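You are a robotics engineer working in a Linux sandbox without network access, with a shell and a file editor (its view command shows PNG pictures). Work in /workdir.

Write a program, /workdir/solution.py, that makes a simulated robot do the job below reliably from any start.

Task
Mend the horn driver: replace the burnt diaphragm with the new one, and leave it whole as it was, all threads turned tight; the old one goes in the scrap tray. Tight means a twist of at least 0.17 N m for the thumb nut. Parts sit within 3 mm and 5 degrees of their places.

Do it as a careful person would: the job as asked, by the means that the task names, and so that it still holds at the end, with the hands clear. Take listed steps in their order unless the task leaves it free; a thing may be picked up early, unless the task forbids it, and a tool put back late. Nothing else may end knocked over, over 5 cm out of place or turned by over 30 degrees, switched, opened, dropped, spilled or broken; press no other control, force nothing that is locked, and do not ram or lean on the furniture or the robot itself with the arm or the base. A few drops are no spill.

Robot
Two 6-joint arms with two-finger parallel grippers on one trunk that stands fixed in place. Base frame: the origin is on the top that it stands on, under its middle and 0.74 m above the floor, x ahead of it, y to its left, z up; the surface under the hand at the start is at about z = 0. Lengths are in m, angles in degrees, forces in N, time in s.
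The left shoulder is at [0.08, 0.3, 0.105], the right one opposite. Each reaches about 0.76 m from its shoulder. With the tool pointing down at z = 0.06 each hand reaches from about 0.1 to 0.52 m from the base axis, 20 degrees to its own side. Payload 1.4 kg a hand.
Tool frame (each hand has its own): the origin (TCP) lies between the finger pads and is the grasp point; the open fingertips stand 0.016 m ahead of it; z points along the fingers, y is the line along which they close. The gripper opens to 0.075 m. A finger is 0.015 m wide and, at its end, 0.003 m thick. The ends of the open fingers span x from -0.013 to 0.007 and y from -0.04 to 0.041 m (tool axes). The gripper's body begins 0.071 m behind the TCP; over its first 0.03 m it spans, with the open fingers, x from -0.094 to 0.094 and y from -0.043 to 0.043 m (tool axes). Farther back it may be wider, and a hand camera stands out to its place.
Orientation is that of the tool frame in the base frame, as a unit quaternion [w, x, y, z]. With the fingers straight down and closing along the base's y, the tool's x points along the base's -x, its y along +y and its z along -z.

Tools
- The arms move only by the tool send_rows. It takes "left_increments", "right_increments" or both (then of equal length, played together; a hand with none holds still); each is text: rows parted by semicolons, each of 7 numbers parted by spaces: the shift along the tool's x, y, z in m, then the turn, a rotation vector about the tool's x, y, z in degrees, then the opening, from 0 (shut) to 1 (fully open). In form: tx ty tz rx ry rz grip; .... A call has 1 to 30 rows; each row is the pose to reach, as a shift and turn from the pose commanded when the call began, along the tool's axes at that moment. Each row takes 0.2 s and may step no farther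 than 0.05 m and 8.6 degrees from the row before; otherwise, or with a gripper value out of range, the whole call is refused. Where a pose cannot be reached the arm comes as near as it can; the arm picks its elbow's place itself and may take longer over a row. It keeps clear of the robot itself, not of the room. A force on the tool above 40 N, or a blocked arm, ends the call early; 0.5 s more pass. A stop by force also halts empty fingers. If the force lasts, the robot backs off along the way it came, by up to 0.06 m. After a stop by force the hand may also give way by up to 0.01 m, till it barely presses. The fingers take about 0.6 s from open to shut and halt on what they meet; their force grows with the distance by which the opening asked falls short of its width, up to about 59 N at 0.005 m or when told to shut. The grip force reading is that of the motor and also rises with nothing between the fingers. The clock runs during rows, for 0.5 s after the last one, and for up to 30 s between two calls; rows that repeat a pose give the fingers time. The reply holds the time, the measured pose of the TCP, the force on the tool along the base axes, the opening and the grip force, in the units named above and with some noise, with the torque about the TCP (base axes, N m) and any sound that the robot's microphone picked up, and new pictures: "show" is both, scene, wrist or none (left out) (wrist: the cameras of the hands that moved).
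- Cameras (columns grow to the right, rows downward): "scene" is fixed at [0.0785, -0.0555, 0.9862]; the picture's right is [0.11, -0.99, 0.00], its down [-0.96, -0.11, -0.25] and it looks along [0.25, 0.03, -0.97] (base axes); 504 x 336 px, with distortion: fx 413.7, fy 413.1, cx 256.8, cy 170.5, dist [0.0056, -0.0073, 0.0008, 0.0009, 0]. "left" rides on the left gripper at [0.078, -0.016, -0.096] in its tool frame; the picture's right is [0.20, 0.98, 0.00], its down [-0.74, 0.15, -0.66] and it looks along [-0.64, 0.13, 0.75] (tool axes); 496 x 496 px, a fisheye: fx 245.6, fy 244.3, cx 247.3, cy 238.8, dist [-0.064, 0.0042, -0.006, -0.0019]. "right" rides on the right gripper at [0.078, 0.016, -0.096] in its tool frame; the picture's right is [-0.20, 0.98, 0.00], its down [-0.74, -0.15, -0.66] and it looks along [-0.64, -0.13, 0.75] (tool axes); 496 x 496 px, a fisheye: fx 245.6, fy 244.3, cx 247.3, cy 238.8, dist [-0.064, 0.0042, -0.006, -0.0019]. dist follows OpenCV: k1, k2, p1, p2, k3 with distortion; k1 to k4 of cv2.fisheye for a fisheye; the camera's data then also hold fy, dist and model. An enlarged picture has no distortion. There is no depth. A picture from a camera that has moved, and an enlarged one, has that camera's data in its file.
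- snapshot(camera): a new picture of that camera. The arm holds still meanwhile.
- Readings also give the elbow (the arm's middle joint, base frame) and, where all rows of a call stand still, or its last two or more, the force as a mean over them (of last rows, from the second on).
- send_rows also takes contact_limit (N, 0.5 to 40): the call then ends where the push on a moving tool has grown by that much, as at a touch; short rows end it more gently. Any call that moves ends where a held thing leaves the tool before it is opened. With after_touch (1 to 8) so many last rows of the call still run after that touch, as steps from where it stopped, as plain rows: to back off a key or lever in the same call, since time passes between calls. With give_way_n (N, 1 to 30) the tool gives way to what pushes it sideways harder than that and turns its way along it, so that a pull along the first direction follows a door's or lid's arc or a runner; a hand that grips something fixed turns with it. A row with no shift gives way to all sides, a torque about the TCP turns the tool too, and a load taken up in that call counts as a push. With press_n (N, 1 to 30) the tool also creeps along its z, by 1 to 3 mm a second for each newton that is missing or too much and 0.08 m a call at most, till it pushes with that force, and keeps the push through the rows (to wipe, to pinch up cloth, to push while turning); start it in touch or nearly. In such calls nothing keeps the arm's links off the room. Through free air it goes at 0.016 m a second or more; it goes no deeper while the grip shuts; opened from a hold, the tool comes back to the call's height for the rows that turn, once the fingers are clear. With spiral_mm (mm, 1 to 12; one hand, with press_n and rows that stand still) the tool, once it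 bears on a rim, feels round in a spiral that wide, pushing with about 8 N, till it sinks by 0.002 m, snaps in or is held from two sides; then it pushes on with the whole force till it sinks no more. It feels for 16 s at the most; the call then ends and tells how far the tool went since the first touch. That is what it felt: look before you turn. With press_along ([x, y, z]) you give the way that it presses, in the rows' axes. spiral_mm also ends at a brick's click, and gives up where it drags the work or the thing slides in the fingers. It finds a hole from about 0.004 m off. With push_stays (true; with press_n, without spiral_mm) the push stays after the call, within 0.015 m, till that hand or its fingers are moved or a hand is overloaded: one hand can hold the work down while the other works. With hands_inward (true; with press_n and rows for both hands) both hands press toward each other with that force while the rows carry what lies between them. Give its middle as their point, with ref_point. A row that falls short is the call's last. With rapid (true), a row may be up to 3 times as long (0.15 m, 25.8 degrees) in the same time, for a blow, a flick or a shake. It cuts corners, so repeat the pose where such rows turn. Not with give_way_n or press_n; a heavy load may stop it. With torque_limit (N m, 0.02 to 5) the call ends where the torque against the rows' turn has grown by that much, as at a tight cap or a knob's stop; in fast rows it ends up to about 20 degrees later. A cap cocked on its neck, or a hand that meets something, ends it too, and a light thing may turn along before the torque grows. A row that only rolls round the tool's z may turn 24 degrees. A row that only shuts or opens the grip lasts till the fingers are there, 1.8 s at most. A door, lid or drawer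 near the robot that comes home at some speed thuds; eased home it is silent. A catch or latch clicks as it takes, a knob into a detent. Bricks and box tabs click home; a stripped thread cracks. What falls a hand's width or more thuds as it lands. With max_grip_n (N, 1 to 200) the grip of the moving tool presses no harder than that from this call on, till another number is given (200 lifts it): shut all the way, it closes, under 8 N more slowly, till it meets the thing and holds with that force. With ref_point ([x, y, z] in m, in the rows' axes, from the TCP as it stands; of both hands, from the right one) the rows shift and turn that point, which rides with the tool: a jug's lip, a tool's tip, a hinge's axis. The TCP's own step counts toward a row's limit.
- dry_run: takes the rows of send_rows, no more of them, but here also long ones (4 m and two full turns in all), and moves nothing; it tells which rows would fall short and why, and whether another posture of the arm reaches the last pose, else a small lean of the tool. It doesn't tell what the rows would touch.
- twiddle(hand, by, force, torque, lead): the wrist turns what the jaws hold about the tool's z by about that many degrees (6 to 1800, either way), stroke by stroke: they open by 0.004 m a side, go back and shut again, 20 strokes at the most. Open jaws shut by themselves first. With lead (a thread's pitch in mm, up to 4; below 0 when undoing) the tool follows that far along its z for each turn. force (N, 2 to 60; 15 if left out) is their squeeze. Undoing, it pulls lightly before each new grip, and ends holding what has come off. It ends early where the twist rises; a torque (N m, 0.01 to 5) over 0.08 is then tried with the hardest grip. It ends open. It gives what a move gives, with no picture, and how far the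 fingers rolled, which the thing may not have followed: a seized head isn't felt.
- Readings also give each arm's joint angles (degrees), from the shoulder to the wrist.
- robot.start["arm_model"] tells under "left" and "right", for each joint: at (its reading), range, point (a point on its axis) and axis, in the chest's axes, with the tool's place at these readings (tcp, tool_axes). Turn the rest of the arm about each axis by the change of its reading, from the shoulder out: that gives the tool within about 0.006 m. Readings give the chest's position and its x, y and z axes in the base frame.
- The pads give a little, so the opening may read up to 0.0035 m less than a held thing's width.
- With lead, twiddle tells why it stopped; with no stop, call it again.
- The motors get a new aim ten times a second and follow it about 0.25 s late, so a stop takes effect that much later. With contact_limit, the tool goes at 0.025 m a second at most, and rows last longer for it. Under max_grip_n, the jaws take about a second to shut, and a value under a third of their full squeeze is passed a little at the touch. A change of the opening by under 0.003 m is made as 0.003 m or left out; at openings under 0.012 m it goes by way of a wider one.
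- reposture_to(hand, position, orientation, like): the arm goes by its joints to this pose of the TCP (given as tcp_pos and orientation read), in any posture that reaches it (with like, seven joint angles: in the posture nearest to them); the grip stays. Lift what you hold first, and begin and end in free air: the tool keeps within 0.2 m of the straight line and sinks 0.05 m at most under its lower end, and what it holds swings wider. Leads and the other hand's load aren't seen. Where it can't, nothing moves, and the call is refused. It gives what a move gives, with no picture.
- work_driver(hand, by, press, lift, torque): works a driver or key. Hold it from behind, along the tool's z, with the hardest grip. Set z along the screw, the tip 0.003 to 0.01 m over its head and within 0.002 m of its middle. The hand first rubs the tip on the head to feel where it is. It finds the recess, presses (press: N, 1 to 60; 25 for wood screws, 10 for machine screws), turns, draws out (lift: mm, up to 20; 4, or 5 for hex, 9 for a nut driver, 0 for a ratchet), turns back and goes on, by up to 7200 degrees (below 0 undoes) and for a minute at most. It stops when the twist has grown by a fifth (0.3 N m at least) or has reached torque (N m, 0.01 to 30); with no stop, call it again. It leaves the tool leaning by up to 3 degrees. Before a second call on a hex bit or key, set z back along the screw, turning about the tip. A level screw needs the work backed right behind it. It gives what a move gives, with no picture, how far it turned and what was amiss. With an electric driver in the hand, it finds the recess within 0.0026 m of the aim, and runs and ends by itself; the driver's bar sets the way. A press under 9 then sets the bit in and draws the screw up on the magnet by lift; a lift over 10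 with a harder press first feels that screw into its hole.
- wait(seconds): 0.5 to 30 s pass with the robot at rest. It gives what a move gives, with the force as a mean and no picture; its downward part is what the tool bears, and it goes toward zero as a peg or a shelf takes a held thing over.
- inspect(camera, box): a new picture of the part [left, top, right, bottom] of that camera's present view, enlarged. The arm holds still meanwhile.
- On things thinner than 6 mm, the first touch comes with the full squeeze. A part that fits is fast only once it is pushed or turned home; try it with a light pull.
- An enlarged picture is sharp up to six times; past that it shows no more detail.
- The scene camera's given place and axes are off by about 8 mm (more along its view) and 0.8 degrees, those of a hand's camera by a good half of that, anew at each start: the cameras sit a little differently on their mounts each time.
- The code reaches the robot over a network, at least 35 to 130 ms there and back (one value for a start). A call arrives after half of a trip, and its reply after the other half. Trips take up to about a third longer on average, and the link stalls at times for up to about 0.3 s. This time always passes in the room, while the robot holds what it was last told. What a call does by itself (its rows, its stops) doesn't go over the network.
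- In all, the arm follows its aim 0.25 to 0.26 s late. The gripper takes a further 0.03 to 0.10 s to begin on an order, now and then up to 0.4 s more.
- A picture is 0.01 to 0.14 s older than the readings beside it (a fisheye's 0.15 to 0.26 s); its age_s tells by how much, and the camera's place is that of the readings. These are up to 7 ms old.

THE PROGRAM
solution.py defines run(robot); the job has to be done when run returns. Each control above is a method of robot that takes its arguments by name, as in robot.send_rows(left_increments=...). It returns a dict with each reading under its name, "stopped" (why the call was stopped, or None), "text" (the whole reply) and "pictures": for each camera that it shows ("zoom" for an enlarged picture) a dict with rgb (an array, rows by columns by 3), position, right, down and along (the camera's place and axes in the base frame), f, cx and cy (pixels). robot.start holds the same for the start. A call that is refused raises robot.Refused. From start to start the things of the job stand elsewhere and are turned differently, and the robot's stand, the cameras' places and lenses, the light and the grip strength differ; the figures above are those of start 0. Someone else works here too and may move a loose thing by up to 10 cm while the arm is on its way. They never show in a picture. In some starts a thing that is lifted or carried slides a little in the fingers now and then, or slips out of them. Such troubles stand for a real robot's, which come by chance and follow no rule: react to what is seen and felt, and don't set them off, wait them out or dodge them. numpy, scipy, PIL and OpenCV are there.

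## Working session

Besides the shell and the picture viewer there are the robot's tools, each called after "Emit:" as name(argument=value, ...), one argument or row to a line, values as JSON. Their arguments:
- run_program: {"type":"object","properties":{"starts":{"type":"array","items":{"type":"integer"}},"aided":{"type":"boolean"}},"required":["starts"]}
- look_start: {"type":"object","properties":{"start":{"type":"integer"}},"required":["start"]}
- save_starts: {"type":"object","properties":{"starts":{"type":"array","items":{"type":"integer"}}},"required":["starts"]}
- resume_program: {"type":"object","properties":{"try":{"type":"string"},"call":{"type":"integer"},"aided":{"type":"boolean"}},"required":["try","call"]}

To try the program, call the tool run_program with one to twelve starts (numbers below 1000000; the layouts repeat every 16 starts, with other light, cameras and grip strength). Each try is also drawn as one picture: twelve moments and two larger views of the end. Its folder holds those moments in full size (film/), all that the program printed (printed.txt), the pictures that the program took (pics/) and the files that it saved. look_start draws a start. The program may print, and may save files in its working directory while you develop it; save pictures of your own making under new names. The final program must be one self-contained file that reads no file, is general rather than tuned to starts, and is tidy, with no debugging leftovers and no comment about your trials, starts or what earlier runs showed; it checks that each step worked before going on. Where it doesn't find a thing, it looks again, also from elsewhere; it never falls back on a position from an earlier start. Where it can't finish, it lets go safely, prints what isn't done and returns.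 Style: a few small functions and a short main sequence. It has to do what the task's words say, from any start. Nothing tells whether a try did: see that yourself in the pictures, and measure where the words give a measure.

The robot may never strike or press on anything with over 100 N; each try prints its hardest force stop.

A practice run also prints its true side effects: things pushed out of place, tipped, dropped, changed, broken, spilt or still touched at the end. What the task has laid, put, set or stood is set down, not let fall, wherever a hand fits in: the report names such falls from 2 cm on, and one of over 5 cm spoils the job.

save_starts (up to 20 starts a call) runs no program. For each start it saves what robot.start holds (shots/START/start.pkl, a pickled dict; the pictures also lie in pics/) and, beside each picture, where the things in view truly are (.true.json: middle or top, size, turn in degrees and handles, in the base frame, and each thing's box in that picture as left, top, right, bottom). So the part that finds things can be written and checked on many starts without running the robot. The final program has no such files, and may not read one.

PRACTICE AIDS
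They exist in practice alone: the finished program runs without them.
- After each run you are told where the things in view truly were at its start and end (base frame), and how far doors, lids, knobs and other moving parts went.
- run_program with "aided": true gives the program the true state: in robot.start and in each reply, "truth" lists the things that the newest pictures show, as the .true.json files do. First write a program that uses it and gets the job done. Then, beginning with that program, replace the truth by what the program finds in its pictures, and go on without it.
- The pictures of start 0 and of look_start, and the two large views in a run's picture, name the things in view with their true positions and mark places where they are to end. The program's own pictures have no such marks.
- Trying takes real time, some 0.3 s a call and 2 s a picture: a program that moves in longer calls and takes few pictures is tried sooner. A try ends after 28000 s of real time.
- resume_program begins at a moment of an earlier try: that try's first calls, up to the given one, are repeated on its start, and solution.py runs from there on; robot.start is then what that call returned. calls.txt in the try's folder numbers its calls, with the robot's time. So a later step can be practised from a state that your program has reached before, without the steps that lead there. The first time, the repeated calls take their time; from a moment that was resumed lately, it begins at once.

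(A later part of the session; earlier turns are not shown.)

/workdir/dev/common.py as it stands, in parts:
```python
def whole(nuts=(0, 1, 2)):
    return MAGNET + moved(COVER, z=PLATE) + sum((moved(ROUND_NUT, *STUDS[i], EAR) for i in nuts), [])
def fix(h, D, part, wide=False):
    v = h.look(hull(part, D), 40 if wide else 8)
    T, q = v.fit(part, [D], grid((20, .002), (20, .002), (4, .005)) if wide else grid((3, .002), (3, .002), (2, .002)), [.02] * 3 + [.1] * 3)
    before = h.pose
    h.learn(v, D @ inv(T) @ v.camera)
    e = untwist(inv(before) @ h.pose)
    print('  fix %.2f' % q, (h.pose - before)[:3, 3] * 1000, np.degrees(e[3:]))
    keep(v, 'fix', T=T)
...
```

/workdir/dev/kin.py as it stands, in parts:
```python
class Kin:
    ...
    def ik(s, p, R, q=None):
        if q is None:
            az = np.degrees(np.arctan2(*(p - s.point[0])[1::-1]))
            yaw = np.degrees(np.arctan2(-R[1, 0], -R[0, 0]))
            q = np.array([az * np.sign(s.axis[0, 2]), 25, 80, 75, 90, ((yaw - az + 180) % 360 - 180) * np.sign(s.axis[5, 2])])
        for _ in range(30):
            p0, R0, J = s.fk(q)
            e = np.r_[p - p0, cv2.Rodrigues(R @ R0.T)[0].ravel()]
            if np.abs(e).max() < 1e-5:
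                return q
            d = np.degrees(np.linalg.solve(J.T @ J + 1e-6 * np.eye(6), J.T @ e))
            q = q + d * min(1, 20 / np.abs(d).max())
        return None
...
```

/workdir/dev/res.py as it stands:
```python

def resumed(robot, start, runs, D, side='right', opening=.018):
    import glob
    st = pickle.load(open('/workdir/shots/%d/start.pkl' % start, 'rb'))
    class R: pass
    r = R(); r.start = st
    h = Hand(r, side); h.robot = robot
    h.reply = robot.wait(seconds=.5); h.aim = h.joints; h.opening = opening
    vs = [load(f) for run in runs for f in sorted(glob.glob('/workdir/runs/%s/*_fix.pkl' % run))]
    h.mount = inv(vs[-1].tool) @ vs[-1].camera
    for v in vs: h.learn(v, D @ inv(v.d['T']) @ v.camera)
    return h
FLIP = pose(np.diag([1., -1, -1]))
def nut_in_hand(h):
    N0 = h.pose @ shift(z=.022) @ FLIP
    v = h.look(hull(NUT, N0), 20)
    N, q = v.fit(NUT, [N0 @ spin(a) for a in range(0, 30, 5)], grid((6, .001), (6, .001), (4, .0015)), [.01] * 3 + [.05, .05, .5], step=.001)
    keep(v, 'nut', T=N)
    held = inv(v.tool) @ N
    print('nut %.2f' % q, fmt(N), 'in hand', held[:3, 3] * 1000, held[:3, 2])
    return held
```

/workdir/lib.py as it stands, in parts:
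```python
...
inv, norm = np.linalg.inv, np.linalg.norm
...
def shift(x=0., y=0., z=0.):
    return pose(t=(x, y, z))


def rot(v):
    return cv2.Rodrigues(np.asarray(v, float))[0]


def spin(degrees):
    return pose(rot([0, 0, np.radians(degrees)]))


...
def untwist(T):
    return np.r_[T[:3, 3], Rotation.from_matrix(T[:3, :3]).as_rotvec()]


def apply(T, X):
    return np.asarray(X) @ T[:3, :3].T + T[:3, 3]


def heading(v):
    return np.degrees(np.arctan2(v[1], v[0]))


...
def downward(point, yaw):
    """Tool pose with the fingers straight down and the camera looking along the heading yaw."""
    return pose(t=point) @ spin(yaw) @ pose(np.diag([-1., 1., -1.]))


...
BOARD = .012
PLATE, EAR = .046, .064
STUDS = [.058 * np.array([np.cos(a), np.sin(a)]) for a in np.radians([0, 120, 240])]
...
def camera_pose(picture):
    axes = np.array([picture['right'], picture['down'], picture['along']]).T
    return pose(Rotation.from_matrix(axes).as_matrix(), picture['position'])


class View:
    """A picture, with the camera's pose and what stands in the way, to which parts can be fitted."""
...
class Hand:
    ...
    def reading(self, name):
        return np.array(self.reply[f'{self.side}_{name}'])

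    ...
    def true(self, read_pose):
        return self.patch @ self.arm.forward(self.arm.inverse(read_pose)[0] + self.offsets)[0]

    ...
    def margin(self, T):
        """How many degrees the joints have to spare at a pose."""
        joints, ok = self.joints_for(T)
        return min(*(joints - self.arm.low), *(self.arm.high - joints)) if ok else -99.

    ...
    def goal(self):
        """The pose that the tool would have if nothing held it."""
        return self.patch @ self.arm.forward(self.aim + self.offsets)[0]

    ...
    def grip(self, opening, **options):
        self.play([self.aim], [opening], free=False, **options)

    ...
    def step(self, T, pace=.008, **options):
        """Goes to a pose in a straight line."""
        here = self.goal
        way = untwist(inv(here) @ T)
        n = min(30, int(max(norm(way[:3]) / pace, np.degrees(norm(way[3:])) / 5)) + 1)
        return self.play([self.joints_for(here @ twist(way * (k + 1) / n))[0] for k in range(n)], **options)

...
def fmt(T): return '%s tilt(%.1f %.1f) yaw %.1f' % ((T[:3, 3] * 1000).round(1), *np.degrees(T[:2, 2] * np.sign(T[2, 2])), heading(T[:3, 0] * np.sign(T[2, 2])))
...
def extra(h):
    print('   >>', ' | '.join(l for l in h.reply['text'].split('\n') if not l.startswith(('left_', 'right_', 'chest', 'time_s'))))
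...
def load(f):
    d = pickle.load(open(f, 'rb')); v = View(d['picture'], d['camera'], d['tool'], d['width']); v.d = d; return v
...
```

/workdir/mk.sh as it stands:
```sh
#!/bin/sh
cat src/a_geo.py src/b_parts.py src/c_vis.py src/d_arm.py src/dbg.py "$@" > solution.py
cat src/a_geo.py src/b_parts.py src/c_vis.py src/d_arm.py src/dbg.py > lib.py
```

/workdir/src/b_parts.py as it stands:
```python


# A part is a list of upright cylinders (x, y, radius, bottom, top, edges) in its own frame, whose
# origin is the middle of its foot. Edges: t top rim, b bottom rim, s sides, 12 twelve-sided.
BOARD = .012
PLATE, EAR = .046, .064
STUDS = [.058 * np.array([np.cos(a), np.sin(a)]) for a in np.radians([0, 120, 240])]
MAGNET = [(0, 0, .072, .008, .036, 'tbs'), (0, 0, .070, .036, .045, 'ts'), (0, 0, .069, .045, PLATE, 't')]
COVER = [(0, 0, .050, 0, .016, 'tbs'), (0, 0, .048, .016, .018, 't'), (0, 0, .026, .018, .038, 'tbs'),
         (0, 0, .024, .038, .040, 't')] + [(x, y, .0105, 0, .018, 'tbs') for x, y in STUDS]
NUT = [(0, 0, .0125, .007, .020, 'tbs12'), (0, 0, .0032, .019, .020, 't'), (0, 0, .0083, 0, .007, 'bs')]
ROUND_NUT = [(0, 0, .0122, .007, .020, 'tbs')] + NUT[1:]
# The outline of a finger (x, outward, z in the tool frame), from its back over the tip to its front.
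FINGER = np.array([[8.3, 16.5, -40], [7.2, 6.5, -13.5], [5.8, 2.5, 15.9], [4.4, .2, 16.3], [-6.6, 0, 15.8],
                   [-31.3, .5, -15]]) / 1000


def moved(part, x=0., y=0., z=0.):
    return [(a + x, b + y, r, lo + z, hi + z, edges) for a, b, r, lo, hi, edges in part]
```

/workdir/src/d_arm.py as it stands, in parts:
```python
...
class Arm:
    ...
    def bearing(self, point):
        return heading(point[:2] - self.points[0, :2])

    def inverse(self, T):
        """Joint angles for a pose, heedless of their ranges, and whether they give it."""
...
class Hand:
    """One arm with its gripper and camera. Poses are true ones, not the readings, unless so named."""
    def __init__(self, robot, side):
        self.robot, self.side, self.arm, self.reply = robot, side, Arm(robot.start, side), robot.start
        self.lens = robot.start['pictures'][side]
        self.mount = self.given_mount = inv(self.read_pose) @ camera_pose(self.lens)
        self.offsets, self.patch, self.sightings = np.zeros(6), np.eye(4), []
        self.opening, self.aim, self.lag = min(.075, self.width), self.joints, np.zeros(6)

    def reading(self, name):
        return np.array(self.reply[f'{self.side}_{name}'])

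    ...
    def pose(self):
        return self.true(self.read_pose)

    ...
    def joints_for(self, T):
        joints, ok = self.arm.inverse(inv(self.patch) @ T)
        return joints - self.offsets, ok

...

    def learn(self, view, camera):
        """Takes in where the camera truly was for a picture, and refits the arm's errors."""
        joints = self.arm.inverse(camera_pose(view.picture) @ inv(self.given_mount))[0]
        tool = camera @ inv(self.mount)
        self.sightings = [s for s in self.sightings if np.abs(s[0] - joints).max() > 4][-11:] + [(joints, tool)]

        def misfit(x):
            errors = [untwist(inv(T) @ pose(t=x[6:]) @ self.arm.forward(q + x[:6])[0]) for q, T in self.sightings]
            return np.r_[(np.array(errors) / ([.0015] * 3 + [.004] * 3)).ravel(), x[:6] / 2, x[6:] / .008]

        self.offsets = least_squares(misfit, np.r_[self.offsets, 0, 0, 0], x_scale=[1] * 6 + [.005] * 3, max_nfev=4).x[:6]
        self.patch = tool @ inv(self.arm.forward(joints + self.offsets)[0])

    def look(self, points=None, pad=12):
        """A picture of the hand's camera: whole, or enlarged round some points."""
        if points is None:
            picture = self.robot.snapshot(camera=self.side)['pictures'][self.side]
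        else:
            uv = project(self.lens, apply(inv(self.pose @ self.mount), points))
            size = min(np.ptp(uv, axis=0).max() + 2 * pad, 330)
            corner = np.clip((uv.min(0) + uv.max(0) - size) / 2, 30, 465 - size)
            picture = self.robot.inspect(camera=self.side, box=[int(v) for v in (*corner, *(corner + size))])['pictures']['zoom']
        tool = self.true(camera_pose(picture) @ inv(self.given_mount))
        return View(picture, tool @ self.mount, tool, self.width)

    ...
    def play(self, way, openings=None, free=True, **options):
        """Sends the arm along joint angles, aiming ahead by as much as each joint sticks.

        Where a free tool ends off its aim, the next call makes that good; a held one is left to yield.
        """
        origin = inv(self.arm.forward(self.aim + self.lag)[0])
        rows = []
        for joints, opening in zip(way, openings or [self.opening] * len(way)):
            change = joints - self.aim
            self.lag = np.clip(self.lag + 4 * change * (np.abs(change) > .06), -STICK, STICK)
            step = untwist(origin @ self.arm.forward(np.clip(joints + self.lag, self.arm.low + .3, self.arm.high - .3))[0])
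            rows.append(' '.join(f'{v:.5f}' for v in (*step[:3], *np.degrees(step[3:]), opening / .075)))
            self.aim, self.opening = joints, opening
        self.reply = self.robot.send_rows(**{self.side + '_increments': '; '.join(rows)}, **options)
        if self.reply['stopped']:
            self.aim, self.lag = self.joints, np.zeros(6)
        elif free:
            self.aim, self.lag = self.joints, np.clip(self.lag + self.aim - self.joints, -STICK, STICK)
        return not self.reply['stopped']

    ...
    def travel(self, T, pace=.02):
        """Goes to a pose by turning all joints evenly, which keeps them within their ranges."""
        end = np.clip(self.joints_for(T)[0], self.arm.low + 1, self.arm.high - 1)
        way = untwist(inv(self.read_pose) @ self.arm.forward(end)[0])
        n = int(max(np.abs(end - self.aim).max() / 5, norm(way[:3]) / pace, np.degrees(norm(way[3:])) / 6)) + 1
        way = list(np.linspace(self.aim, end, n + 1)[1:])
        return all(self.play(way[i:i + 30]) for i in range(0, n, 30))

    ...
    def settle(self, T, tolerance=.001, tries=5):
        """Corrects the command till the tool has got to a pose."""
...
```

```bash
cd /workdir; cat > dev/e10.py <<'E'

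def run(robot):
    D = shift(.3, .004, BOARD) @ spin(5)
    h = resumed(robot, 0, ['009_start0'], D)
    print('given', untwist(h.given_mount) * 1000)
    for k in range(6):
        r = robot.snapshot(camera='right')
        print([k for k in r if k.startswith('right')][:3])
        if 'right_tcp_pos' in r: h.reply = r
        p = r['pictures']['right']
        M = inv(h.read_pose) @ camera_pose(p)
        e = untwist(M @ inv(h.given_mount))
        print(h.reading('tcp_pos') * 1000, h.reading('orientation') * 1000, e[:3] * 1000, np.degrees(e[3:]))
        a = h.true(h.read_pose); b = h.true(camera_pose(p) @ inv(h.given_mount))
        print('  ', fmt(a), fmt(b))
        h.step(shift(z=.004) @ h.goal @ spin(30 if k else 0))
E
./mk.sh dev/common.py dev/res.py dev/e10.py
```

```text
(no output)
```

Emit:
resume_program(
  try="009_start0",
  call=61,
)

```text
start 0: the program ran to its end; ended at 122 s after 13 calls; force stops 0; side effects: hd nut2 is still touched; picture: runs/013_start0/film.png
truly, at the start (base frame, m): horn driver magnet middle [0.3, 0.004, 0.05], turned -85.0 degrees; new diaphragm middle [0.147, 0.128, 0.023], turned 25.0 degrees; back cover middle [0.309, 0.005, 0.078], turned -85.0 degrees; thumb nut middle [0.358, 0.009, 0.086], turned -85.0 degrees; thumb nut middle [0.267, 0.052, 0.086], turned -85.0 degrees; thumb nut middle [0.276, -0.048, 0.086], turned -85.0 degrees; scrap top [0.33, -0.245, 0.016], turned -90.0 degrees; orange band t-shirt middle [0.394, 0.395, 0.039], its own corners (two of the hem, then the upper outer ends) [[0.396, 0.325, 0.001], [0.362, 0.404, 0.002], [0.491, 0.406, 0.001], [0.324, 0.337, 0.001]], the middle of its top edge [0.452, 0.468, 0.009], 17% lying open; scrap tray middle [0.33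, -0.245, 0.025], turned -90.0 degrees; yellow patch lead middle [0.391, -0.395, 0.003]; yellow patch plug middle [0.257, -0.381, 0.007], turned -101.0 degrees; green patch lead middle [0.391, -0.46, 0.003]; yellow patch plug middle [0.257, -0.409, 0.007], turned -167.0 degrees; green patch plug middle [0.257, -0.446, 0.007], turned -127.0 degrees; green patch plug middle [0.257, -0.474, 0.007], turned -100.0 degrees; horn driver leaflet middle [0.599, -0.14, 0.133], turned -101.0 degrees
truly, at the end (base frame, m): horn driver magnet middle [0.3, 0.004, 0.05], turned -85.0 degrees; new diaphragm middle [0.147, 0.128, 0.023], turned 25.0 degrees; back cover middle [0.31, 0.005, 0.078], turned -85.0 degrees; thumb nut middle [0.358, 0.009, 0.086], turned -85.0 degrees; thumb nut middle [0.267, 0.051, 0.086], turned -85.0 degrees; thumb nut middle [0.279, -0.043, 0.138], turned 133.0 degrees; scrap top [0.33, -0.245, 0.016], turned -90.0 degrees; orange band t-shirt middle [0.394, 0.395, 0.039], its own corners (two of the hem, then the upper outer ends) [[0.396, 0.325, 0.001], [0.362, 0.404, 0.002], [0.491, 0.406, 0.001], [0.324, 0.337, 0.001]], the middle of its top edge [0.452, 0.468, 0.009], 17% lying open; driver board middle [0.27, -0.01, 0.006], turned -90.0 degrees; scrap tray middle [0.33, -0.245, 0.025], turned -90.0 degrees; horn driver leaflet middle [0.599, -0.14, 0.133], turned -101.0 degrees; yellow patch plug middle [0.257, -0.381, 0.007], turned -101.0 degrees; red patch lead middle [0.05, 0.445, 0.003]; yellow patch plug middle [0.257, -0.409, 0.007], turned -167.0 degrees; yellow patch lead middle [0.391, -0.395, 0.003]; green patch plug middle [0.257, -0.446, 0.007], turned -127.0 degrees
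given [  77.19   15.64  -97.21 -515.27 -629.75 1689.94]
[]
[279.1 -57.6 119.6] [  13.  974. -225.  -25.] [ 2.08 -0.01 -0.34] [ 0.15 -0.17  0.06]
   [272.8 -47.3 123.4] tilt(0.3 -0.6) yaw 154.3 [274.7 -48.2 123.7] tilt(0.4 -0.8) yaw 154.3
[]
[279.6 -56.6 126.3] [  12.  974. -225.  -22.] [ 2.19  0.14 -0.47] [ 0.19 -0.26  0.01]
   [273.2 -46.3 130.2] tilt(-0.1 -0.7) yaw 154.3 [275.2 -47.5 130.6] tilt(0.1 -0.9) yaw 154.3
[]
[280.6 -57.8 134.5] [  13.  882. -470.  -16.] [ 2.61 -0.24 -0.4 ] [ 0.16 -0.16  0.14]
   [274.1 -47.6 137.3] tilt(-0.5 -1.0) yaw 124.2 [275.8 -49.7 137.7] tilt(-0.6 -1.1) yaw 124.1
[]
[282.2 -57.4 139.4] [  17.  733. -680.  -13.] [ 1.05 -0.62 -0.35] [ 0.14 -0.15 -0.01]
   [275.8 -47.4 141. ] tilt(-0.5 -0.9) yaw 94.6 [276.5 -48.5 141.4] tilt(-0.6 -1.0) yaw 94.6
[]
[282.6 -56.3 144.6] [ -19. -530.  848.   10.] [ 0.63 -0.7  -0.14] [ 0.1  -0.14  0.03]
   [276.5 -46.8 145.2] tilt(-0.5 -0.9) yaw 64.3 [276.8 -47.7 145.4] tilt(-0.7 -1.0) yaw 64.3
[]
[285.1 -54.2 147.9] [ -17. -289.  957.    7.] [-0.15 -0.19  0.12] [-0.    0.01  0.01]
   [279.4 -45.2 148. ] tilt(-0.9 -1.1) yaw 33.9 [279.6 -45.3 147.9] tilt(-0.9 -1.1) yaw 33.9
```

```bash
cd /workdir; python3 - <<'E'
s=open('src/d_arm.py').read()
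s=s.replace("""        joints = self.arm.inverse(camera_pose(view.picture) @ inv(self.given_mount))[0]
        tool = camera @ inv(self.mount)
""","""        joints, tool = self.joints, camera @ inv(self.mount)
""")
s=s.replace("def learn(self, view, camera):\n        \"\"\"Takes in where the camera truly was for a picture,","def learn(self, camera):\n        \"\"\"Takes in where the camera truly is,")
s=s.replace("""        if points is None:
            picture = self.robot.snapshot""","""        if self.moving:
            self.reply, self.moving = self.robot.wait(seconds=.5), False
        if points is None:
            picture = self.robot.snapshot""")
s=s.replace("""        tool = self.true(camera_pose(picture) @ inv(self.given_mount))
        return View(picture, tool @ self.mount, tool, self.width)""","""        return View(picture, self.pose @ self.mount, self.pose, self.width)""")
s=s.replace("""'; '.join(rows)}, **options)
""","""'; '.join(rows)}, **options)
        self.moving = True
""")
s=s.replace("self.joints, np.zeros(6)\n\n    def reading","self.joints, np.zeros(6)\n        self.moving = False\n\n    def reading")
open('src/d_arm.py','w').write(s)
s=open('dev/common.py').read()
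s=s.replace("h.learn(v, D @","h.learn(D @")
open('dev/common.py','w').write(s)
E
cat > dev/e8.py <<'E'

def run(robot):
    D = shift(.3, .004, BOARD) @ spin(5)
    st = pickle.load(open('/workdir/shots/0/start.pkl', 'rb'))
    class R: pass
    r = R(); r.start = st
    h = Hand(r, 'right'); h.robot = robot
    h.reply = robot.wait(seconds=.5); h.aim = h.joints; h.opening = .018
    v = load('/workdir/runs/011_start0/001_fix.pkl'); h.mount = inv(v.tool) @ v.camera
    h.learn(D @ inv(v.d['T']) @ v.camera)
    s = apply(D, [*STUDS[2], EAR]); yaw = h.arm.bearing(s); y0, y1 = yaw - 105, yaw + 105
    held = nut_in_hand(h)
    def tool_for(z, y=y1): return shift(*(s + [0, 0, z] - apply(downward([0, 0, 0], y), held[:3, 3]))) @ downward([0, 0, 0], y)
    def nrel(tag): print(tag, 't%.0f' % h.reply['time_s'], ((h.pose @ held)[:3, 3] - s) * 1000, 'yaw %.0f' % heading(-h.pose[:3, 0]), 'F', h.reading('wrist_force'), h.reading('wrist_torque'), 'w%.1f' % (h.width * 1000), h.reply['stopped'] or '')
    def turn(a, b, z0, z1, per=22):
        n = int(abs(b - a) / per) + 1
        return [h.joints_for(tool_for(z, y))[0] for y, z in zip(np.linspace(a, b, n + 1)[1:], np.linspace(z0, z1, n + 1)[1:])]
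    for y in (y1, yaw + 50, yaw, yaw - 50, y0, yaw, y1):
        h.travel(tool_for(.024, y)); fix(h, D, whole((0, 1)))
    h.settle(tool_for(.016)); nrel('over'); fix(h, D, whole((0, 1))); nrel('over')
    for z in (.014, .012, .010, .008, .006, .004):
        h.step(tool_for(z), free=z > .0125); nrel('dn %.0f' % (z * 1000))
    z = (h.pose @ held)[2, 3] - s[2]
    if z > .0095:
        h.play([h.aim] * 2, press_n=6, spiral_mm=3); nrel('spiral'); extra(h)
        h.aim, h.lag = h.joints, np.zeros(6)
    z = (h.pose @ held)[2, 3] - s[2]
    if z > .0095: return
    for a in range(0, 210, 42):
        h.play(turn(y1 - a, y1 - a - 42, z - .003, z - .003), free=False, rapid=True, torque_limit=.15); nrel('fw')
    G = h.goal
    h.step(shift(z=.009) @ G, free=False); nrel('pull')
    h.step(G, free=False); nrel('back')
E
./mk.sh dev/common.py dev/res.py dev/e8.py
```

```text
(no output)
```

Emit:
resume_program(
  try="009_start0",
  call=61,
)

```text
start 0: the program ran to its end; ended at 156 s after 41 calls; force stops 0; side effects: hd nut2 is still touched; picture: runs/014_start0/film.png
truly, at the start (base frame, m): horn driver magnet middle [0.3, 0.004, 0.05], turned -85.0 degrees; new diaphragm middle [0.147, 0.128, 0.023], turned 25.0 degrees; back cover middle [0.309, 0.005, 0.078], turned -85.0 degrees; thumb nut middle [0.358, 0.009, 0.086], turned -85.0 degrees; thumb nut middle [0.267, 0.052, 0.086], turned -85.0 degrees; thumb nut middle [0.276, -0.048, 0.086], turned -85.0 degrees; scrap top [0.33, -0.245, 0.016], turned -90.0 degrees; orange band t-shirt middle [0.394, 0.395, 0.039], its own corners (two of the hem, then the upper outer ends) [[0.396, 0.325, 0.001], [0.362, 0.404, 0.002], [0.491, 0.406, 0.001], [0.324, 0.337, 0.001]],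 the middle of its top edge [0.452, 0.468, 0.009], 17% lying open; scrap tray middle [0.33, -0.245, 0.025], turned -90.0 degrees; yellow patch lead middle [0.391, -0.395, 0.003]; yellow patch plug middle [0.257, -0.381, 0.007], turned -101.0 degrees; green patch lead middle [0.391, -0.46, 0.003]; yellow patch plug middle [0.257, -0.409, 0.007], turned -167.0 degrees; green patch plug middle [0.257, -0.446, 0.007], turned -127.0 degrees; green patch plug middle [0.257, -0.474, 0.007], turned -100.0 degrees; horn driver leaflet middle [0.599, -0.14, 0.133], turned -101.0 degrees
truly, at the end (base frame, m): horn driver magnet middle [0.3, 0.004, 0.05], turned -85.0 degrees; new diaphragm middle [0.147, 0.128, 0.023], turned 25.0 degrees; back cover middle [0.31, 0.005, 0.078], turned -85.0 degrees; thumb nut middle [0.358, 0.009, 0.086], turned -85.0 degrees; thumb nut middle [0.267, 0.051, 0.086], turned -85.0 degrees; thumb nut middle [0.276, -0.049, 0.091], turned 73.0 degrees; driver board middle [0.27, -0.01, 0.006], turned -90.0 degrees; orange band t-shirt middle [0.394, 0.395, 0.039], its own corners (two of the hem, then the upper outer ends) [[0.396, 0.325, 0.001], [0.362, 0.404, 0.002], [0.491, 0.406, 0.001], [0.324, 0.337, 0.001]], the middle of its top edge [0.452, 0.468, 0.009], 17% lying open; scrap tray middle [0.33, -0.245, 0.025], turned -90.0 degrees; horn driver leaflet middle [0.599, -0.14, 0.133], turned -101.0 degrees; yellow patch plug middle [0.257, -0.381, 0.007], turned -101.0 degrees; yellow patch plug middle [0.257, -0.409, 0.007], turned -167.0 degrees; yellow patch lead middle [0.391, -0.395, 0.003]; red patch lead middle [0.05, 0.445, 0.003]; green patch plug middle [0.257, -0.446, 0.007], turned -127.0 degrees; green patch plug middle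 [0.257, -0.474, 0.007], turned -100.0 degrees
nut 0.77 [277.1 -47.7  99.3] tilt(-0.5 -0.6) yaw -16.6 in hand [ 3.75 -0.14 21.98] [-0.01  0.   -1.  ]
  fix 0.69 [ 1.03 -1.    0.21] [-0.    0.01  0.14]
  fix 0.73 [-0.66  0.47 -1.15] [ 0.21  0.13 -0.29]
  fix 0.72 [ 0.13 -1.01  0.25] [ 0.24 -0.04  0.1 ]
  fix 0.71 [-0.56  0.16  0.54] [ 0.23  0.16 -0.02]
  fix 0.81 [-0.35 -0.05  1.16] [0.15 0.44 0.07]
  fix 0.73 [ 1.83 -0.95 -1.8 ] [ 0.49 -0.33  0.15]
  fix 0.70 [-0.47  0.62  0.46] [ 0.02 -0.47  0.03]
over t143 [-0.32 -0.12 15.71] yaw 155 F [-1.  -0.9 -1.7] [0.05 0.   0.01] w23.7 
  fix 0.75 [-0.86  0.23  0.01] [-0.05 -0.08 -0.07]
over t144 [-1.22  0.21 15.72] yaw 155 F [-1.1 -1.1 -1.2] [ 0.    0.03 -0.01] w23.7 
dn 14 t145 [-0.13  1.22 14.74] yaw 155 F [0.1 0.4 0.7] [-0.02 -0.01 -0.01] w23.7 
dn 12 t146 [ 0.3   0.2  12.28] yaw 154 F [0.8 1.1 1.4] [0.01 0.02 0.  ] w23.7 
dn 10 t147 [-0.11 -0.59  9.23] yaw 154 F [0.5 0.4 0.2] [-0.01 -0.01 -0.02] w23.7 
dn 8 t147 [ 1.16 -0.67  6.26] yaw 154 F [-0.3  0.5  0.1] [-0.02  0.07  0.01] w23.7 
dn 6 t148 [ 1.16 -0.67  6.16] yaw 154 F [-0.1  0.7  2.7] [-0.08  0.12 -0.01] w23.7 
dn 4 t149 [ 1.16 -0.56  6.16] yaw 154 F [-0.7  0.7  3.9] [-0.07  0.13  0.01] w23.7 
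fw t150 [ 0.62 -0.36  6.35] yaw 113 F [-2.2 -2.6  0.5] [0.07 0.02 0.06] w23.7 
fw t151 [-0.13  0.01  6.13] yaw 71 F [-2.7 -2.6 -0.1] [ 0.01 -0.15  0.11] w23.7 
fw t152 [0.26 0.54 5.68] yaw 29 F [1.4 2.4 2.5] [ 0.06 -0.13  0.08] w23.7 
fw t153 [0.22 0.45 4.76] yaw -13 F [-0.4  0.4  0.9] [0.08 0.01 0.05] w23.5 
fw t154 [0.47 0.46 3.98] yaw -55 F [-0.3  1.3  0.8] [-0.09 -0.07  0.09] w23.5 
pull t155 [ 0.05 -0.66  4.53] yaw -56 F [-2.5 -0.3 -9.8] [ 0.11 -0.03  0.03] w23.5 
back t156 [0.73 0.23 4.36] yaw -56 F [1.8 2.3 0.8] [-0.26  0.37  0.04] w23.5
```

```bash
cd /workdir; cat > dev/e11.py <<'E'

def run(robot):
    D = shift(.3, .004, BOARD) @ spin(5)
    st = pickle.load(open('/workdir/shots/0/start.pkl', 'rb'))
    class R: pass
    r = R(); r.start = st
    h = Hand(r, 'right'); h.robot = robot
    h.reply = robot.wait(seconds=.5); h.aim = h.joints; h.opening = .018
    v = load('/workdir/runs/011_start0/001_fix.pkl'); h.mount = inv(v.tool) @ v.camera
    h.learn(D @ inv(v.d['T']) @ v.camera)
    s = apply(D, [*STUDS[2], EAR]); yaw = h.arm.bearing(s); y0, y1 = yaw - 105, yaw + 105
    h.grip(.036)
    def arc(a, b, z0, z1, per=22):
        n = int(abs(b - a) / per) + 1
        return [h.joints_for(downward(s + [0, 0, z], y))[0] for y, z in zip(np.linspace(a, b, n + 1)[1:], np.linspace(z0, z1, n + 1)[1:])]
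    def rel(tag): print(tag, 't%.0f' % h.reply['time_s'], (h.pose[:3, 3] - s) * 1000, 'yaw %.1f/%.1f' % (heading(-h.goal[:3, 0]), heading(-h.pose[:3, 0])), 'F', h.reading('wrist_force'), 'Tz %.2f' % h.reading('wrist_torque')[2], 'w%.1f' % (h.width * 1000), h.reading('grasp_force'), h.reply['stopped'] or '')
    for y in (y0, yaw, y1):
        h.travel(downward(s + [0, 0, .045], y)); fix(h, D, whole((0, 1))); fix(h, D, whole((0, 1)))
    z = .025
    h.step(downward(s + [0, 0, z], y1)); h.settle(downward(s + [0, 0, z], y1))
    for i in range(14):
        way = [h.aim] + arc(y1, y0, z, z - .0006, 22 if i < 5 else 8)
        h.play(way, [.018] * len(way), free=False, rapid=i < 5, torque_limit=.15); z -= .0006; rel('%d fw' % i)
        if h.reply['stopped']: extra(h); break
        way = [h.aim] + arc(y0, y1, z, z)
        h.play(way, [.036] * len(way), rapid=True)
    for i in range(50):
        h.step(h.goal @ spin(1.5), free=False); rel('tight')
        if 'sound' in h.reply['text'] or abs(h.reading('wrist_torque')[2]) > 1.2: extra(h); break
E
./mk.sh dev/common.py dev/res.py dev/e11.py
```

```text
(no output)
```

Emit:
resume_program(
  try="014_start0",
  call=102,
)

```text
start 0: the program ran to its end; ended at 250 s after 71 calls; force stops 0; side effects: hd nut1 is still touched; picture: runs/015_start0/film.png
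truly, at the start (base frame, m): horn driver magnet middle [0.3, 0.004, 0.05], turned -85.0 degrees; new diaphragm middle [0.147, 0.128, 0.023], turned 25.0 degrees; back cover middle [0.309, 0.005, 0.078], turned -85.0 degrees; thumb nut middle [0.358, 0.009, 0.086], turned -85.0 degrees; thumb nut middle [0.267, 0.052, 0.086], turned -85.0 degrees; thumb nut middle [0.276, -0.048, 0.086], turned -85.0 degrees; scrap top [0.33, -0.245, 0.016], turned -90.0 degrees; orange band t-shirt middle [0.394, 0.395, 0.039], its own corners (two of the hem, then the upper outer ends) [[0.396, 0.325, 0.001], [0.362, 0.404, 0.002], [0.491, 0.406, 0.001], [0.324, 0.337, 0.001]], the middle of its top edge [0.452, 0.468, 0.009], 17% lying open; scrap tray middle [0.33, -0.245, 0.025], turned -90.0 degrees; yellow patch lead middle [0.391, -0.395, 0.003]; yellow patch plug middle [0.257, -0.381, 0.007], turned -101.0 degrees; green patch lead middle [0.391, -0.46, 0.003]; yellow patch plug middle [0.257, -0.409, 0.007], turned -167.0 degrees; green patch plug middle [0.257, -0.446, 0.007], turned -127.0 degrees; green patch plug middle [0.257, -0.474, 0.007], turned -100.0 degrees; horn driver leaflet middle [0.599, -0.14, 0.133], turned -101.0 degrees
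truly, at the end (base frame, m): horn driver magnet middle [0.307, -0.059, 0.05], turned -47.0 degrees; new diaphragm middle [0.172, 0.217, 0.023], turned 25.0 degrees; back cover middle [0.314, -0.052, 0.078], turned -47.0 degrees; thumb nut middle [0.35, -0.019, 0.086], turned -47.0 degrees; thumb nut middle [0.252, -0.041, 0.086], turned -47.0 degrees; thumb nut middle [0.32, -0.115, 0.091], turned 140.0 degrees; scrap top [0.331, -0.247, 0.016], turned -90.0 degrees; driver board middle [0.271, -0.012, 0.006], turned -90.0 degrees; orange band t-shirt middle [0.394, 0.395, 0.039], its own corners (two of the hem, then the upper outer ends) [[0.396, 0.325, 0.001], [0.362, 0.404, 0.002], [0.491, 0.406, 0.001], [0.324, 0.337, 0.001]], the middle of its top edge [0.452, 0.468, 0.009], 17% lying open; scrap tray middle [0.331, -0.247, 0.025], turned -90.0 degrees; yellow patch plug middle [0.257, -0.381, 0.007], turned -101.0 degrees; red patch lead middle [0.05, 0.445, 0.003]; yellow patch plug middle [0.257, -0.409, 0.007], turned -167.0 degrees; horn driver leaflet middle [0.599, -0.14, 0.133], turned -101.0 degrees; yellow patch lead middle [0.391, -0.395, 0.003]; green patch plug middle [0.257, -0.446, 0.007], turned -127.0 degrees
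.6  15.5   3.3] Tz 0.57 w17.2 0.0 
tight t229 [63.24 39.75 41.3 ] yaw -47.2/-38.2 F [-12.   16.9  -0.4] Tz 0.75 w17.2 0.0 
tight t230 [67.15 40.61 42.6 ] yaw -48.6/-40.5 F [-13.4  16.8   1.4] Tz 0.64 w17.2 0.1 
tight t231 [69.7  42.64 44.41] yaw -50.1/-41.7 F [-12.1  17.8   0.1] Tz 0.62 w17.2 0.1 
tight t232 [71.71 43.66 45.63] yaw -51.6/-43.1 F [-10.3  19.    0.6] Tz 0.65 w17.2 0.1 
tight t232 [74.8  44.72 46.2 ] yaw -53.1/-44.5 F [-11.8  19.5   0.3] Tz 0.69 w17.2 0.0 
tight t233 [77.01 45.13 46.87] yaw -54.6/-45.6 F [-13.9  18.4   0. ] Tz 0.64 w17.0 0.0 
tight t234 [78.64 45.43 47.67] yaw -56.1/-46.7 F [-12.9  19.7  -1.5] Tz 0.71 w17.2 0.0 
tight t235 [81.   45.89 48.63] yaw -57.5/-48.1 F [-13.6  21.3  -1. ] Tz 0.74 w17.2 0.1 
tight t236 [83.25 45.94 48.99] yaw -59.0/-49.3 F [-14.   21.5  -2.7] Tz 0.76 w17.2 0.0 
tight t236 [85.55 46.26 50.29] yaw -60.5/-50.7 F [-14.1  22.5  -1.2] Tz 0.76 w17.0 0.0 
tight t237 [87.66 46.5  51.13] yaw -62.0/-51.9 F [-12.1  24.1  -2.6] Tz 0.80 w17.0 0.0 
tight t238 [90.16 47.26 52.63] yaw -63.5/-53.2 F [-14.2  24.8  -1.4] Tz 0.81 w17.0 0.1 
tight t239 [91.25 47.52 53.11] yaw -65.0/-54.3 F [-13.5  23.9  -2.5] Tz 0.81 w17.0 0.0 
tight t239 [93.02 47.43 54.05] yaw -66.5/-55.6 F [-15.   26.   -2.2] Tz 0.80 w16.8 0.1 
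tight t240 [93.98 48.45 55.37] yaw -67.9/-57.3 F [-15.8  24.4  -3. ] Tz 0.77 w16.8 0.0 
tight t241 [93.54 49.74 56.95] yaw -69.4/-58.8 F [-15.2  25.5  -1.7] Tz 0.71 w16.6 0.0 
tight t242 [93.75 50.35 58.03] yaw -70.9/-60.5 F [-17.   26.2  -0.3] Tz 0.66 w16.4 0.0 
tight t242 [93.95 51.06 58.69] yaw -72.4/-61.7 F [-17.2  27.1   0.3] Tz 0.69 w16.4 0.1 
tight t243 [93.06 51.51 60.2 ] yaw -73.9/-63.8 F [-18.   26.3   0. ] Tz 0.66 w16.2 0.1 
tight t244 [79.16 54.85 57.21] yaw -75.4/-67.1 F [-16.9  19.9   2.9] Tz 0.41 w16.2 0.0 
tight t245 [75.82 54.74 56.  ] yaw -76.8/-68.6 F [-15.2  21.5  -0.1] Tz 0.59 w16.4 0.1 
tight t246 [77.74 53.89 56.29] yaw -78.3/-69.9 F [-15.5  21.3  -1.1] Tz 0.57 w16.4 0.2 
tight t246 [79.54 53.28 56.06] yaw -79.8/-71.1 F [-15.2  21.7  -2.1] Tz 0.55 w16.4 0.0 
tight t247 [81.76 52.38 56.36] yaw -81.3/-72.5 F [-14.4  24.6  -1.4] Tz 0.59 w16.2 0.1 
tight t248 [70.57 57.98 53.76] yaw -82.8/-76.0 F [-20.3  19.9  -3.9] Tz 0.20 w15.8 0.0 
tight t249 [56.47 64.76 51.69] yaw -84.3/-78.5 F [-20.2  16.7  -2.1] Tz 0.32 w15.8 0.1 
tight t249 [59.1  63.93 52.08] yaw -85.8/-80.1 F [-19.6  18.   -2.2] Tz 0.26 w15.8 0.2 
tight t250 [46.26 64.76 48.69] yaw -87.3/-84.7 F [-17.2   9.6  -5.1] Tz -0.08 w16.2 0.1
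```

```bash
cd /workdir; python3 - <<'E'
s=open('dev/e11.py').read()
s=s.replace("""    h.reply = robot.wait(seconds=.5); h.aim = h.joints; h.opening = .018
""","""    h.reply = dict(right_tcp_pos=[.2791, -.0576, .1196], right_orientation=[.013, .974, -.225, -.025])
""").replace("""@ v.camera)
    s = apply""","""@ v.camera)
    h.reply = robot.wait(seconds=.5); h.aim = h.joints; h.opening = .018
    s = apply""")
s=s.replace("    for y in (y0, yaw, y1):","    h.step(shift(z=.02) @ h.goal)\n    for y in (y0, yaw, y1):")
s=s.replace("range(50)","range(30)")
open('dev/e11.py','w').write(s)
E
./mk.sh dev/common.py dev/res.py dev/e11.py
```

```text
(no output)
```

Emit:
resume_program(
  try="014_start0",
  call=102,
)

```text
start 0: the program ran to its end; ended at 274 s after 66 calls; force stops 0; side effects: hd nut2 is still touched; picture: runs/016_start0/film.png
truly, at the start (base frame, m): horn driver magnet middle [0.3, 0.004, 0.05], turned -85.0 degrees; new diaphragm middle [0.147, 0.128, 0.023], turned 25.0 degrees; back cover middle [0.309, 0.005, 0.078], turned -85.0 degrees; thumb nut middle [0.358, 0.009, 0.086], turned -85.0 degrees; thumb nut middle [0.267, 0.052, 0.086], turned -85.0 degrees; thumb nut middle [0.276, -0.048, 0.086], turned -85.0 degrees; scrap top [0.33, -0.245, 0.016], turned -90.0 degrees; orange band t-shirt middle [0.394, 0.395, 0.039], its own corners (two of the hem, then the upper outer ends) [[0.396, 0.325, 0.001], [0.362, 0.404, 0.002], [0.491, 0.406, 0.001], [0.324, 0.337, 0.001]], the middle of its top edge [0.452, 0.468, 0.009], 17% lying open; scrap tray middle [0.33, -0.245, 0.025], turned -90.0 degrees; yellow patch lead middle [0.391, -0.395, 0.003]; yellow patch plug middle [0.257, -0.381, 0.007], turned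 -101.0 degrees; green patch lead middle [0.391, -0.46, 0.003]; yellow patch plug middle [0.257, -0.409, 0.007], turned -167.0 degrees; green patch plug middle [0.257, -0.446, 0.007], turned -127.0 degrees; green patch plug middle [0.257, -0.474, 0.007], turned -100.0 degrees; horn driver leaflet middle [0.599, -0.14, 0.133], turned -101.0 degrees
truly, at the end (base frame, m): horn driver magnet middle [0.3, 0.004, 0.05], turned -85.0 degrees; new diaphragm middle [0.147, 0.128, 0.023], turned 25.0 degrees; back cover middle [0.309, 0.005, 0.078], turned -85.0 degrees; thumb nut middle [0.358, 0.009, 0.086], turned -85.0 degrees; thumb nut middle [0.267, 0.051, 0.086], turned -85.0 degrees; thumb nut middle [0.275, -0.049, 0.086], turned -111.0 degrees; scrap top [0.33, -0.245, 0.016], turned -90.0 degrees; driver board middle [0.27, -0.01, 0.006], turned -90.0 degrees; orange band t-shirt middle [0.394, 0.395, 0.039], its own corners (two of the hem, then the upper outer ends) [[0.396, 0.325, 0.001], [0.362, 0.404, 0.002], [0.491, 0.406, 0.001], [0.324, 0.337, 0.001]], the middle of its top edge [0.452, 0.468, 0.009], 17% lying open; scrap tray middle [0.33, -0.245, 0.025], turned -90.0 degrees; horn driver leaflet middle [0.599, -0.14, 0.133], turned -101.0 degrees; yellow patch plug middle [0.257, -0.381, 0.007], turned -101.0 degrees; yellow patch plug middle [0.257, -0.409, 0.007], turned -167.0 degrees; yellow patch lead middle [0.391, -0.395, 0.003]; red patch lead middle [0.05, 0.445, 0.003]; green patch plug middle [0.257, -0.446, 0.007], turned -127.0 degrees
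w the measured one
tight t252 [ 0.62  1.86 19.01] yaw 74.0/75.1 F [-0.8 -1.2  0. ] Tz 0.09 w22.3 49.7 
tight t253 [ 0.83  1.55 19.11] yaw 72.5/74.8 F [-0.8 -0.8  1.3] Tz 0.17 w22.3 49.5 
tight t254 [ 0.86  1.63 19.06] yaw 71.0/73.3 F [-0.3 -1.1 -0.2] Tz 0.19 w22.3 49.7 
tight t254 [ 0.86  1.73 19.13] yaw 69.5/72.1 F [-0.2 -1.2  0.2] Tz 0.20 w22.3 49.5 
tight t255 [ 0.88  1.63 19.12] yaw 68.0/70.9 F [-1.  -1.3  0.6] Tz 0.25 w22.3 49.8 
tight t256 [ 1.01  1.72 19.  ] yaw 66.5/69.5 F [-0.6 -0.1 -0.1] Tz 0.32 w22.3 49.4 
tight t257 [ 1.13  1.81 18.96] yaw 65.0/68.1 F [-0.4  0.4 -0.5] Tz 0.30 w22.3 49.3 
tight t257 [ 1.04  1.81 18.93] yaw 63.5/67.0 F [-1.  -0.5  0.4] Tz 0.37 w22.3 49.6 
tight t258 [ 1.07  1.5  19.11] yaw 62.0/65.5 F [ 0.3  0.2 -0.8] Tz 0.43 w22.3 49.3 
tight t259 [ 1.09  1.69 18.98] yaw 60.5/64.1 F [-0.7 -0.6 -1.1] Tz 0.38 w22.3 49.1 
tight t260 [ 1.11  1.76 19.  ] yaw 59.0/62.8 F [0.7 0.1 0.9] Tz 0.44 w22.3 49.0 
tight t260 [ 1.14  1.75 18.98] yaw 57.5/61.2 F [-0.1 -1.2  0.1] Tz 0.40 w22.3 49.5 
tight t261 [ 1.36  1.85 18.88] yaw 56.0/60.0 F [0.2 0.3 0.9] Tz 0.48 w22.3 49.3 
tight t262 [ 1.29  1.84 18.85] yaw 54.5/58.8 F [ 0.   0.6 -0.1] Tz 0.47 w22.3 49.1 
tight t263 [ 1.41  1.93 18.82] yaw 53.0/57.3 F [ 0.2 -0.3  1.2] Tz 0.51 w22.3 49.4 
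tight t264 [ 1.34  1.93 18.8 ] yaw 51.5/55.9 F [0.  0.3 1. ] Tz 0.52 w22.3 49.0 
tight t264 [ 1.36  1.8  18.85] yaw 50.0/54.6 F [-0.2 -0.8  0.5] Tz 0.54 w22.3 50.2 
tight t265 [ 1.38  1.9  18.83] yaw 48.5/53.5 F [ 0.5  0.1 -0.8] Tz 0.55 w22.5 49.7 
tight t266 [ 1.31  1.88 18.8 ] yaw 47.0/52.2 F [ 0.1 -0.4  0.8] Tz 0.57 w22.5 49.7 
tight t267 [ 1.73  2.17 18.8 ] yaw 45.5/50.8 F [1.3 0.2 1. ] Tz 0.71 w22.5 50.2 
tight t267 [ 1.96  2.25 18.77] yaw 44.0/49.4 F [0.9 1.2 0.9] Tz 0.69 w22.5 50.7 
tight t268 [ 2.    2.23 18.75] yaw 42.5/47.8 F [1.3 1.7 2.7] Tz 0.76 w22.5 50.4 
tight t269 [ 1.92  2.22 18.72] yaw 41.0/46.6 F [0.7 1.4 1. ] Tz 0.68 w22.5 50.5 
tight t270 [ 1.93  2.32 18.7 ] yaw 39.5/45.6 F [-0.5  0.   1.7] Tz 0.76 w22.7 51.3 
tight t270 [ 1.97  2.29 18.66] yaw 38.0/44.1 F [0.6 0.6 1.8] Tz 0.69 w22.7 51.5 
tight t271 [ 2.2   2.28 18.65] yaw 36.5/42.6 F [1.  0.4 3. ] Tz 0.76 w22.7 52.3 
tight t272 [ 2.43  2.47 18.62] yaw 35.0/40.8 F [1.7 0.4 3.5] Tz 0.72 w22.9 52.2 
tight t273 [ 2.67  2.43 18.78] yaw 33.5/39.2 F [2.1 0.5 3.5] Tz 0.68 w22.9 53.3 
tight t274 [ 2.91  2.43 18.83] yaw 32.0/37.6 F [2.2 1.7 3.5] Tz 0.67 w23.1 54.5 
tight t274 [ 3.06  2.52 18.94] yaw 30.5/35.7 F [3.7 2.  4.1] Tz 0.66 w23.1 55.0
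```

```bash
cd /workdir; head -22 runs/016_start0/printed.txt | cut -c1-400
```

```text
  fix 0.77 [ 0.93 -2.41  1.08] [ 0.23 -0.07  0.29]
  fix 0.77 [0.   0.01 0.01] [-0.   -0.   -0.01]
  fix 0.70 [ 0.54  0.03 -1.57] [ 0.49 -0.3  -0.04]
  fix 0.70 [-0.02 -0.02  0.03] [-0.   -0.   -0.01]
  fix 0.69 [-0.15  0.41  0.21] [ 0.11 -0.39  0.08]
  fix 0.70 [-0.   -0.    0.02] [ 0.01 -0.    0.01]
0 fw t178 [ 1.65  0.32 23.06] yaw -55.6/-55.6 F [1.1 2.5 1.1] Tz 0.05 w23.5 58.1 
1 fw t184 [ 2.27 -0.25 22.95] yaw -55.6/-55.5 F [1.2 2.7 2. ] Tz 0.02 w22.5 57.3 
2 fw t191 [ 1.65  0.74 21.73] yaw -55.6/-55.2 F [1.3 2.3 0.1] Tz 0.06 w23.7 57.8 
3 fw t197 [ 2.09 -0.15 21.29] yaw -55.6/-55.5 F [1.4 0.5 0.8] Tz 0.03 w23.7 57.7 
4 fw t203 [ 2.01 -0.42 20.53] yaw -55.6/-55.6 F [ 0.2  1.6 -1.3] Tz 0.03 w22.5 57.3 
5 fw t213 [ 0.77  0.89 20.38] yaw -55.6/-55.1 F [ 2.   3.1 -1.1] Tz 0.02 w23.7 57.7 
6 fw t223 [ 1.33  0.11 18.41] yaw -55.6/-55.5 F [ 1.7  1.8 -0.3] Tz 0.05 w23.5 56.8 
7 fw t234 [ 2.34 -0.69 18.15] yaw -55.6/-55.1 F [1.9 2.1 0.2] Tz 0.05 w22.3 56.5 
8 fw t244 [ 0.8   1.22 18.08] yaw -55.6/-55.2 F [ 1.4  1.9 -0.3] Tz 0.09 w23.7 57.5 
9 fw t251 [ 0.31  2.38 19.07] yaw 75.5/75.5 F [-0.6  1.3  0.1] Tz -0.06 w22.3 49.4 stopped in row 13 (right hand): the torque grew by the amount asked; the commanded pose is now the measured one
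   >> right joints allow a turn about the tool's z of: [150.0, -90.0] | stopped in row 13 (right hand): the torque grew by the amount asked; the commanded pose is now the measured one
tight t252 [ 0.62  1.86 19.01] yaw 74.0/75.1 F [-0.8 -1.2  0. ] Tz 0.09 w22.3 49.7 
tight t253 [ 0.83  1.55 19.11] yaw 72.5/74.8 F [-0.8 -0.8  1.3] Tz 0.17 w22.3 49.5 
tight t254 [ 0.86  1.63 19.06] yaw 71.0/73.3 F [-0.3 -1.1 -0.2] Tz 0.19 w22.3 49.7 
tight t254 [ 0.86  1.73 19.13] yaw 69.5/72.1 F [-0.2 -1.2  0.2] Tz 0.20 w22.3 49.5 
tight t255 [ 0.88  1.63 19.12] yaw 68.0/70.9 F [-1.  -1.3  0.6] Tz 0.25 w22.3 49.8 
```

```bash
cd /workdir; ./mk.sh; cat > t12.py <<'E'
from lib import *
class R: pass
r=R(); r.start=pickle.load(open('shots/0/start.pkl','rb'))
h=Hand(r,'right')
print(h.arm.low,h.arm.high)
def G(p,yaw,lean): return downward(p,yaw)@pose(rot([0,-np.radians(lean),0]))
for z in (.03,.10,.135):
  for lean in (0,8,16,24):
    out=[]
    for rel in (0,40,70,90,105):
        ok=[rr for rr in np.arange(.1,.7,.01) if h.margin(G([.06+rr*np.cos(.8),-.3+rr*np.sin(.8),z],45.8+rel,lean))>3]
        out.append('%.2f-%.2f'%(min(ok),max(ok)) if ok else '   --    ')
    print(z,lean,*out)
import json,glob
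for s in range(16):
    d=json.load(open('shots/%d/pics/000_scene.true.json'%s)); d=d if isinstance(d,list) else d['things']
    print(s,*['%s %s %s %s|'%(t['name'][:6],t.get('centre'),t['yaw'], t['size'] if 'board' in t['name'] else t.get('tilt')) for t in d if t['name'] in('horn driver magnet','new diaphragm','scrap tray','driver board')])
E
python3 t12.py
```

```text
[-148.  -88.    2.  -88.    2. -118.] [173. 118. 175.  88. 178. 118.]
0.03 0 0.10-0.45 0.10-0.46 0.10-0.48 0.10-0.49 0.10-0.51
0.03 8 0.10-0.49 0.10-0.49 0.10-0.49 0.10-0.49 0.10-0.49
0.03 16 0.10-0.53 0.10-0.52 0.10-0.51 0.10-0.49 0.10-0.48
0.03 24 0.10-0.56 0.10-0.55 0.10-0.52 0.10-0.49 0.18-0.46
0.1 0 0.10-0.40 0.10-0.41 0.10-0.42 0.10-0.44 0.10-0.45
0.1 8 0.10-0.45 0.10-0.45 0.10-0.44 0.10-0.44 0.11-0.43
0.1 16 0.10-0.50 0.10-0.49 0.10-0.46 0.11-0.43 0.13-0.40
0.1 24 0.10-0.53 0.10-0.52 0.10-0.48 0.13-0.43 0.18-0.37
0.135 0 0.10-0.35 0.11-0.36 0.13-0.37 0.14-0.39 0.15-0.40
0.135 8 0.10-0.42 0.10-0.41 0.12-0.40 0.15-0.38 0.17-0.37
0.135 16 0.10-0.47 0.10-0.46 0.12-0.42 0.16-0.38 0.21-0.32
0.135 24 0.10-0.51 0.10-0.50 0.14-0.44 0.19-0.36    --    
0 horn d [0.3, 0.004, 0.05] -85.0 0| new di [0.147, 0.128, 0.023] 25.0 0| scrap  [0.33, -0.245, 0.025] -90.0 0|
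1 horn d [0.297, -0.009, 0.05] -125.0 0| new di [0.122, 0.143, 0.023] -55.0 0| scrap  [0.33, -0.245, 0.025] -90.0 0|
2 horn d [0.255, -0.061, 0.05] -107.0 0| new di [0.155, 0.125, 0.023] -41.0 0| scrap  [0.335, -0.254, 0.025] -91.0 0| driver [0.277, -0.019, 0.006] -91.0 [0.62, 0.3, 0.012]|
3 horn d [0.325, -0.057, 0.05] -110.0 0| new di [0.107, 0.147, 0.019] -135.0 18| scrap  [0.33, -0.245, 0.025] -90.0 0|
4 horn d [0.214, -0.059, 0.05] -95.0 0| new di [0.104, 0.101, 0.018] -71.0 17| scrap  [0.33, -0.245, 0.025] -90.0 0|
5 horn d [0.227, -0.053, 0.05] -79.0 0| new di [0.114, 0.085, 0.021] 94.0 23| scrap  [0.33, -0.245, 0.025] -90.0 0|
6 horn d [0.282, -0.036, 0.05] -66.0 0| new di [0.145, 0.136, 0.017] 12.0 13| scrap  [0.38, -0.245, 0.025] -90.0 0|
7 horn d [0.345, -0.029, 0.05] -91.0 0| new di [0.165, 0.049, 0.021] -110.0 24| scrap  [0.38, -0.245, 0.025] -90.0 0| driver [0.32, -0.01, 0.006] -90.0 [0.62, 0.3, 0.012]|
8 horn d [0.328, -0.04, 0.05] -124.0 0| new di [0.169, 0.026, 0.023] -166.0 0| scrap  [0.334, -0.279, 0.025] -90.0 0| driver [0.273, -0.044, 0.006] -90.0 [0.62, 0.3, 0.012]|
9 horn d [0.33, 0.036, 0.05] -106.0 0| new di [0.124, -0.071, 0.021] -104.0 25| scrap  [0.34, -0.249, 0.025] -89.0 0|
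10 horn d [0.269, 0.002, 0.05] -99.0 0| new di [0.117, 0.02, 0.021] -69.0 23| scrap  [0.33, -0.255, 0.025] -90.0 0|
11 horn d [0.339, -0.067, 0.05] -97.0 0| new di [0.236, 0.085, 0.023] 119.0 0| scrap  [0.38, -0.245, 0.025] -90.0 0| driver [0.32, -0.01, 0.006] -90.0 [0.62, 0.3, 0.012]|
12 horn d [0.353, -0.028, 0.05] -129.0 0| new di [0.16, -0.046, 0.02] -123.0 20| scrap  [0.38, -0.245, 0.025] -90.0 0|
13 horn d [0.33, -0.04, 0.05] -117.0 0| new di [0.183, 0.109, 0.023] 34.0 0| scrap  [0.388, -0.263, 0.025] -89.0 0| driver [0.323, -0.029, 0.006] -89.0 [0.62, 0.3, 0.012]|
14 horn d [0.313, -0.043, 0.05] -92.0 0| new di [0.174, -0.067, 0.023] 76.0 0| scrap  [0.333, -0.272, 0.025] -90.0 0|
15 horn d [0.332, 0.006, 0.05] -81.0 0| new di [0.131, 0.111, 0.023] -90.0 0| scrap  [0.334, -0.246, 0.025] -90.0 0|
```

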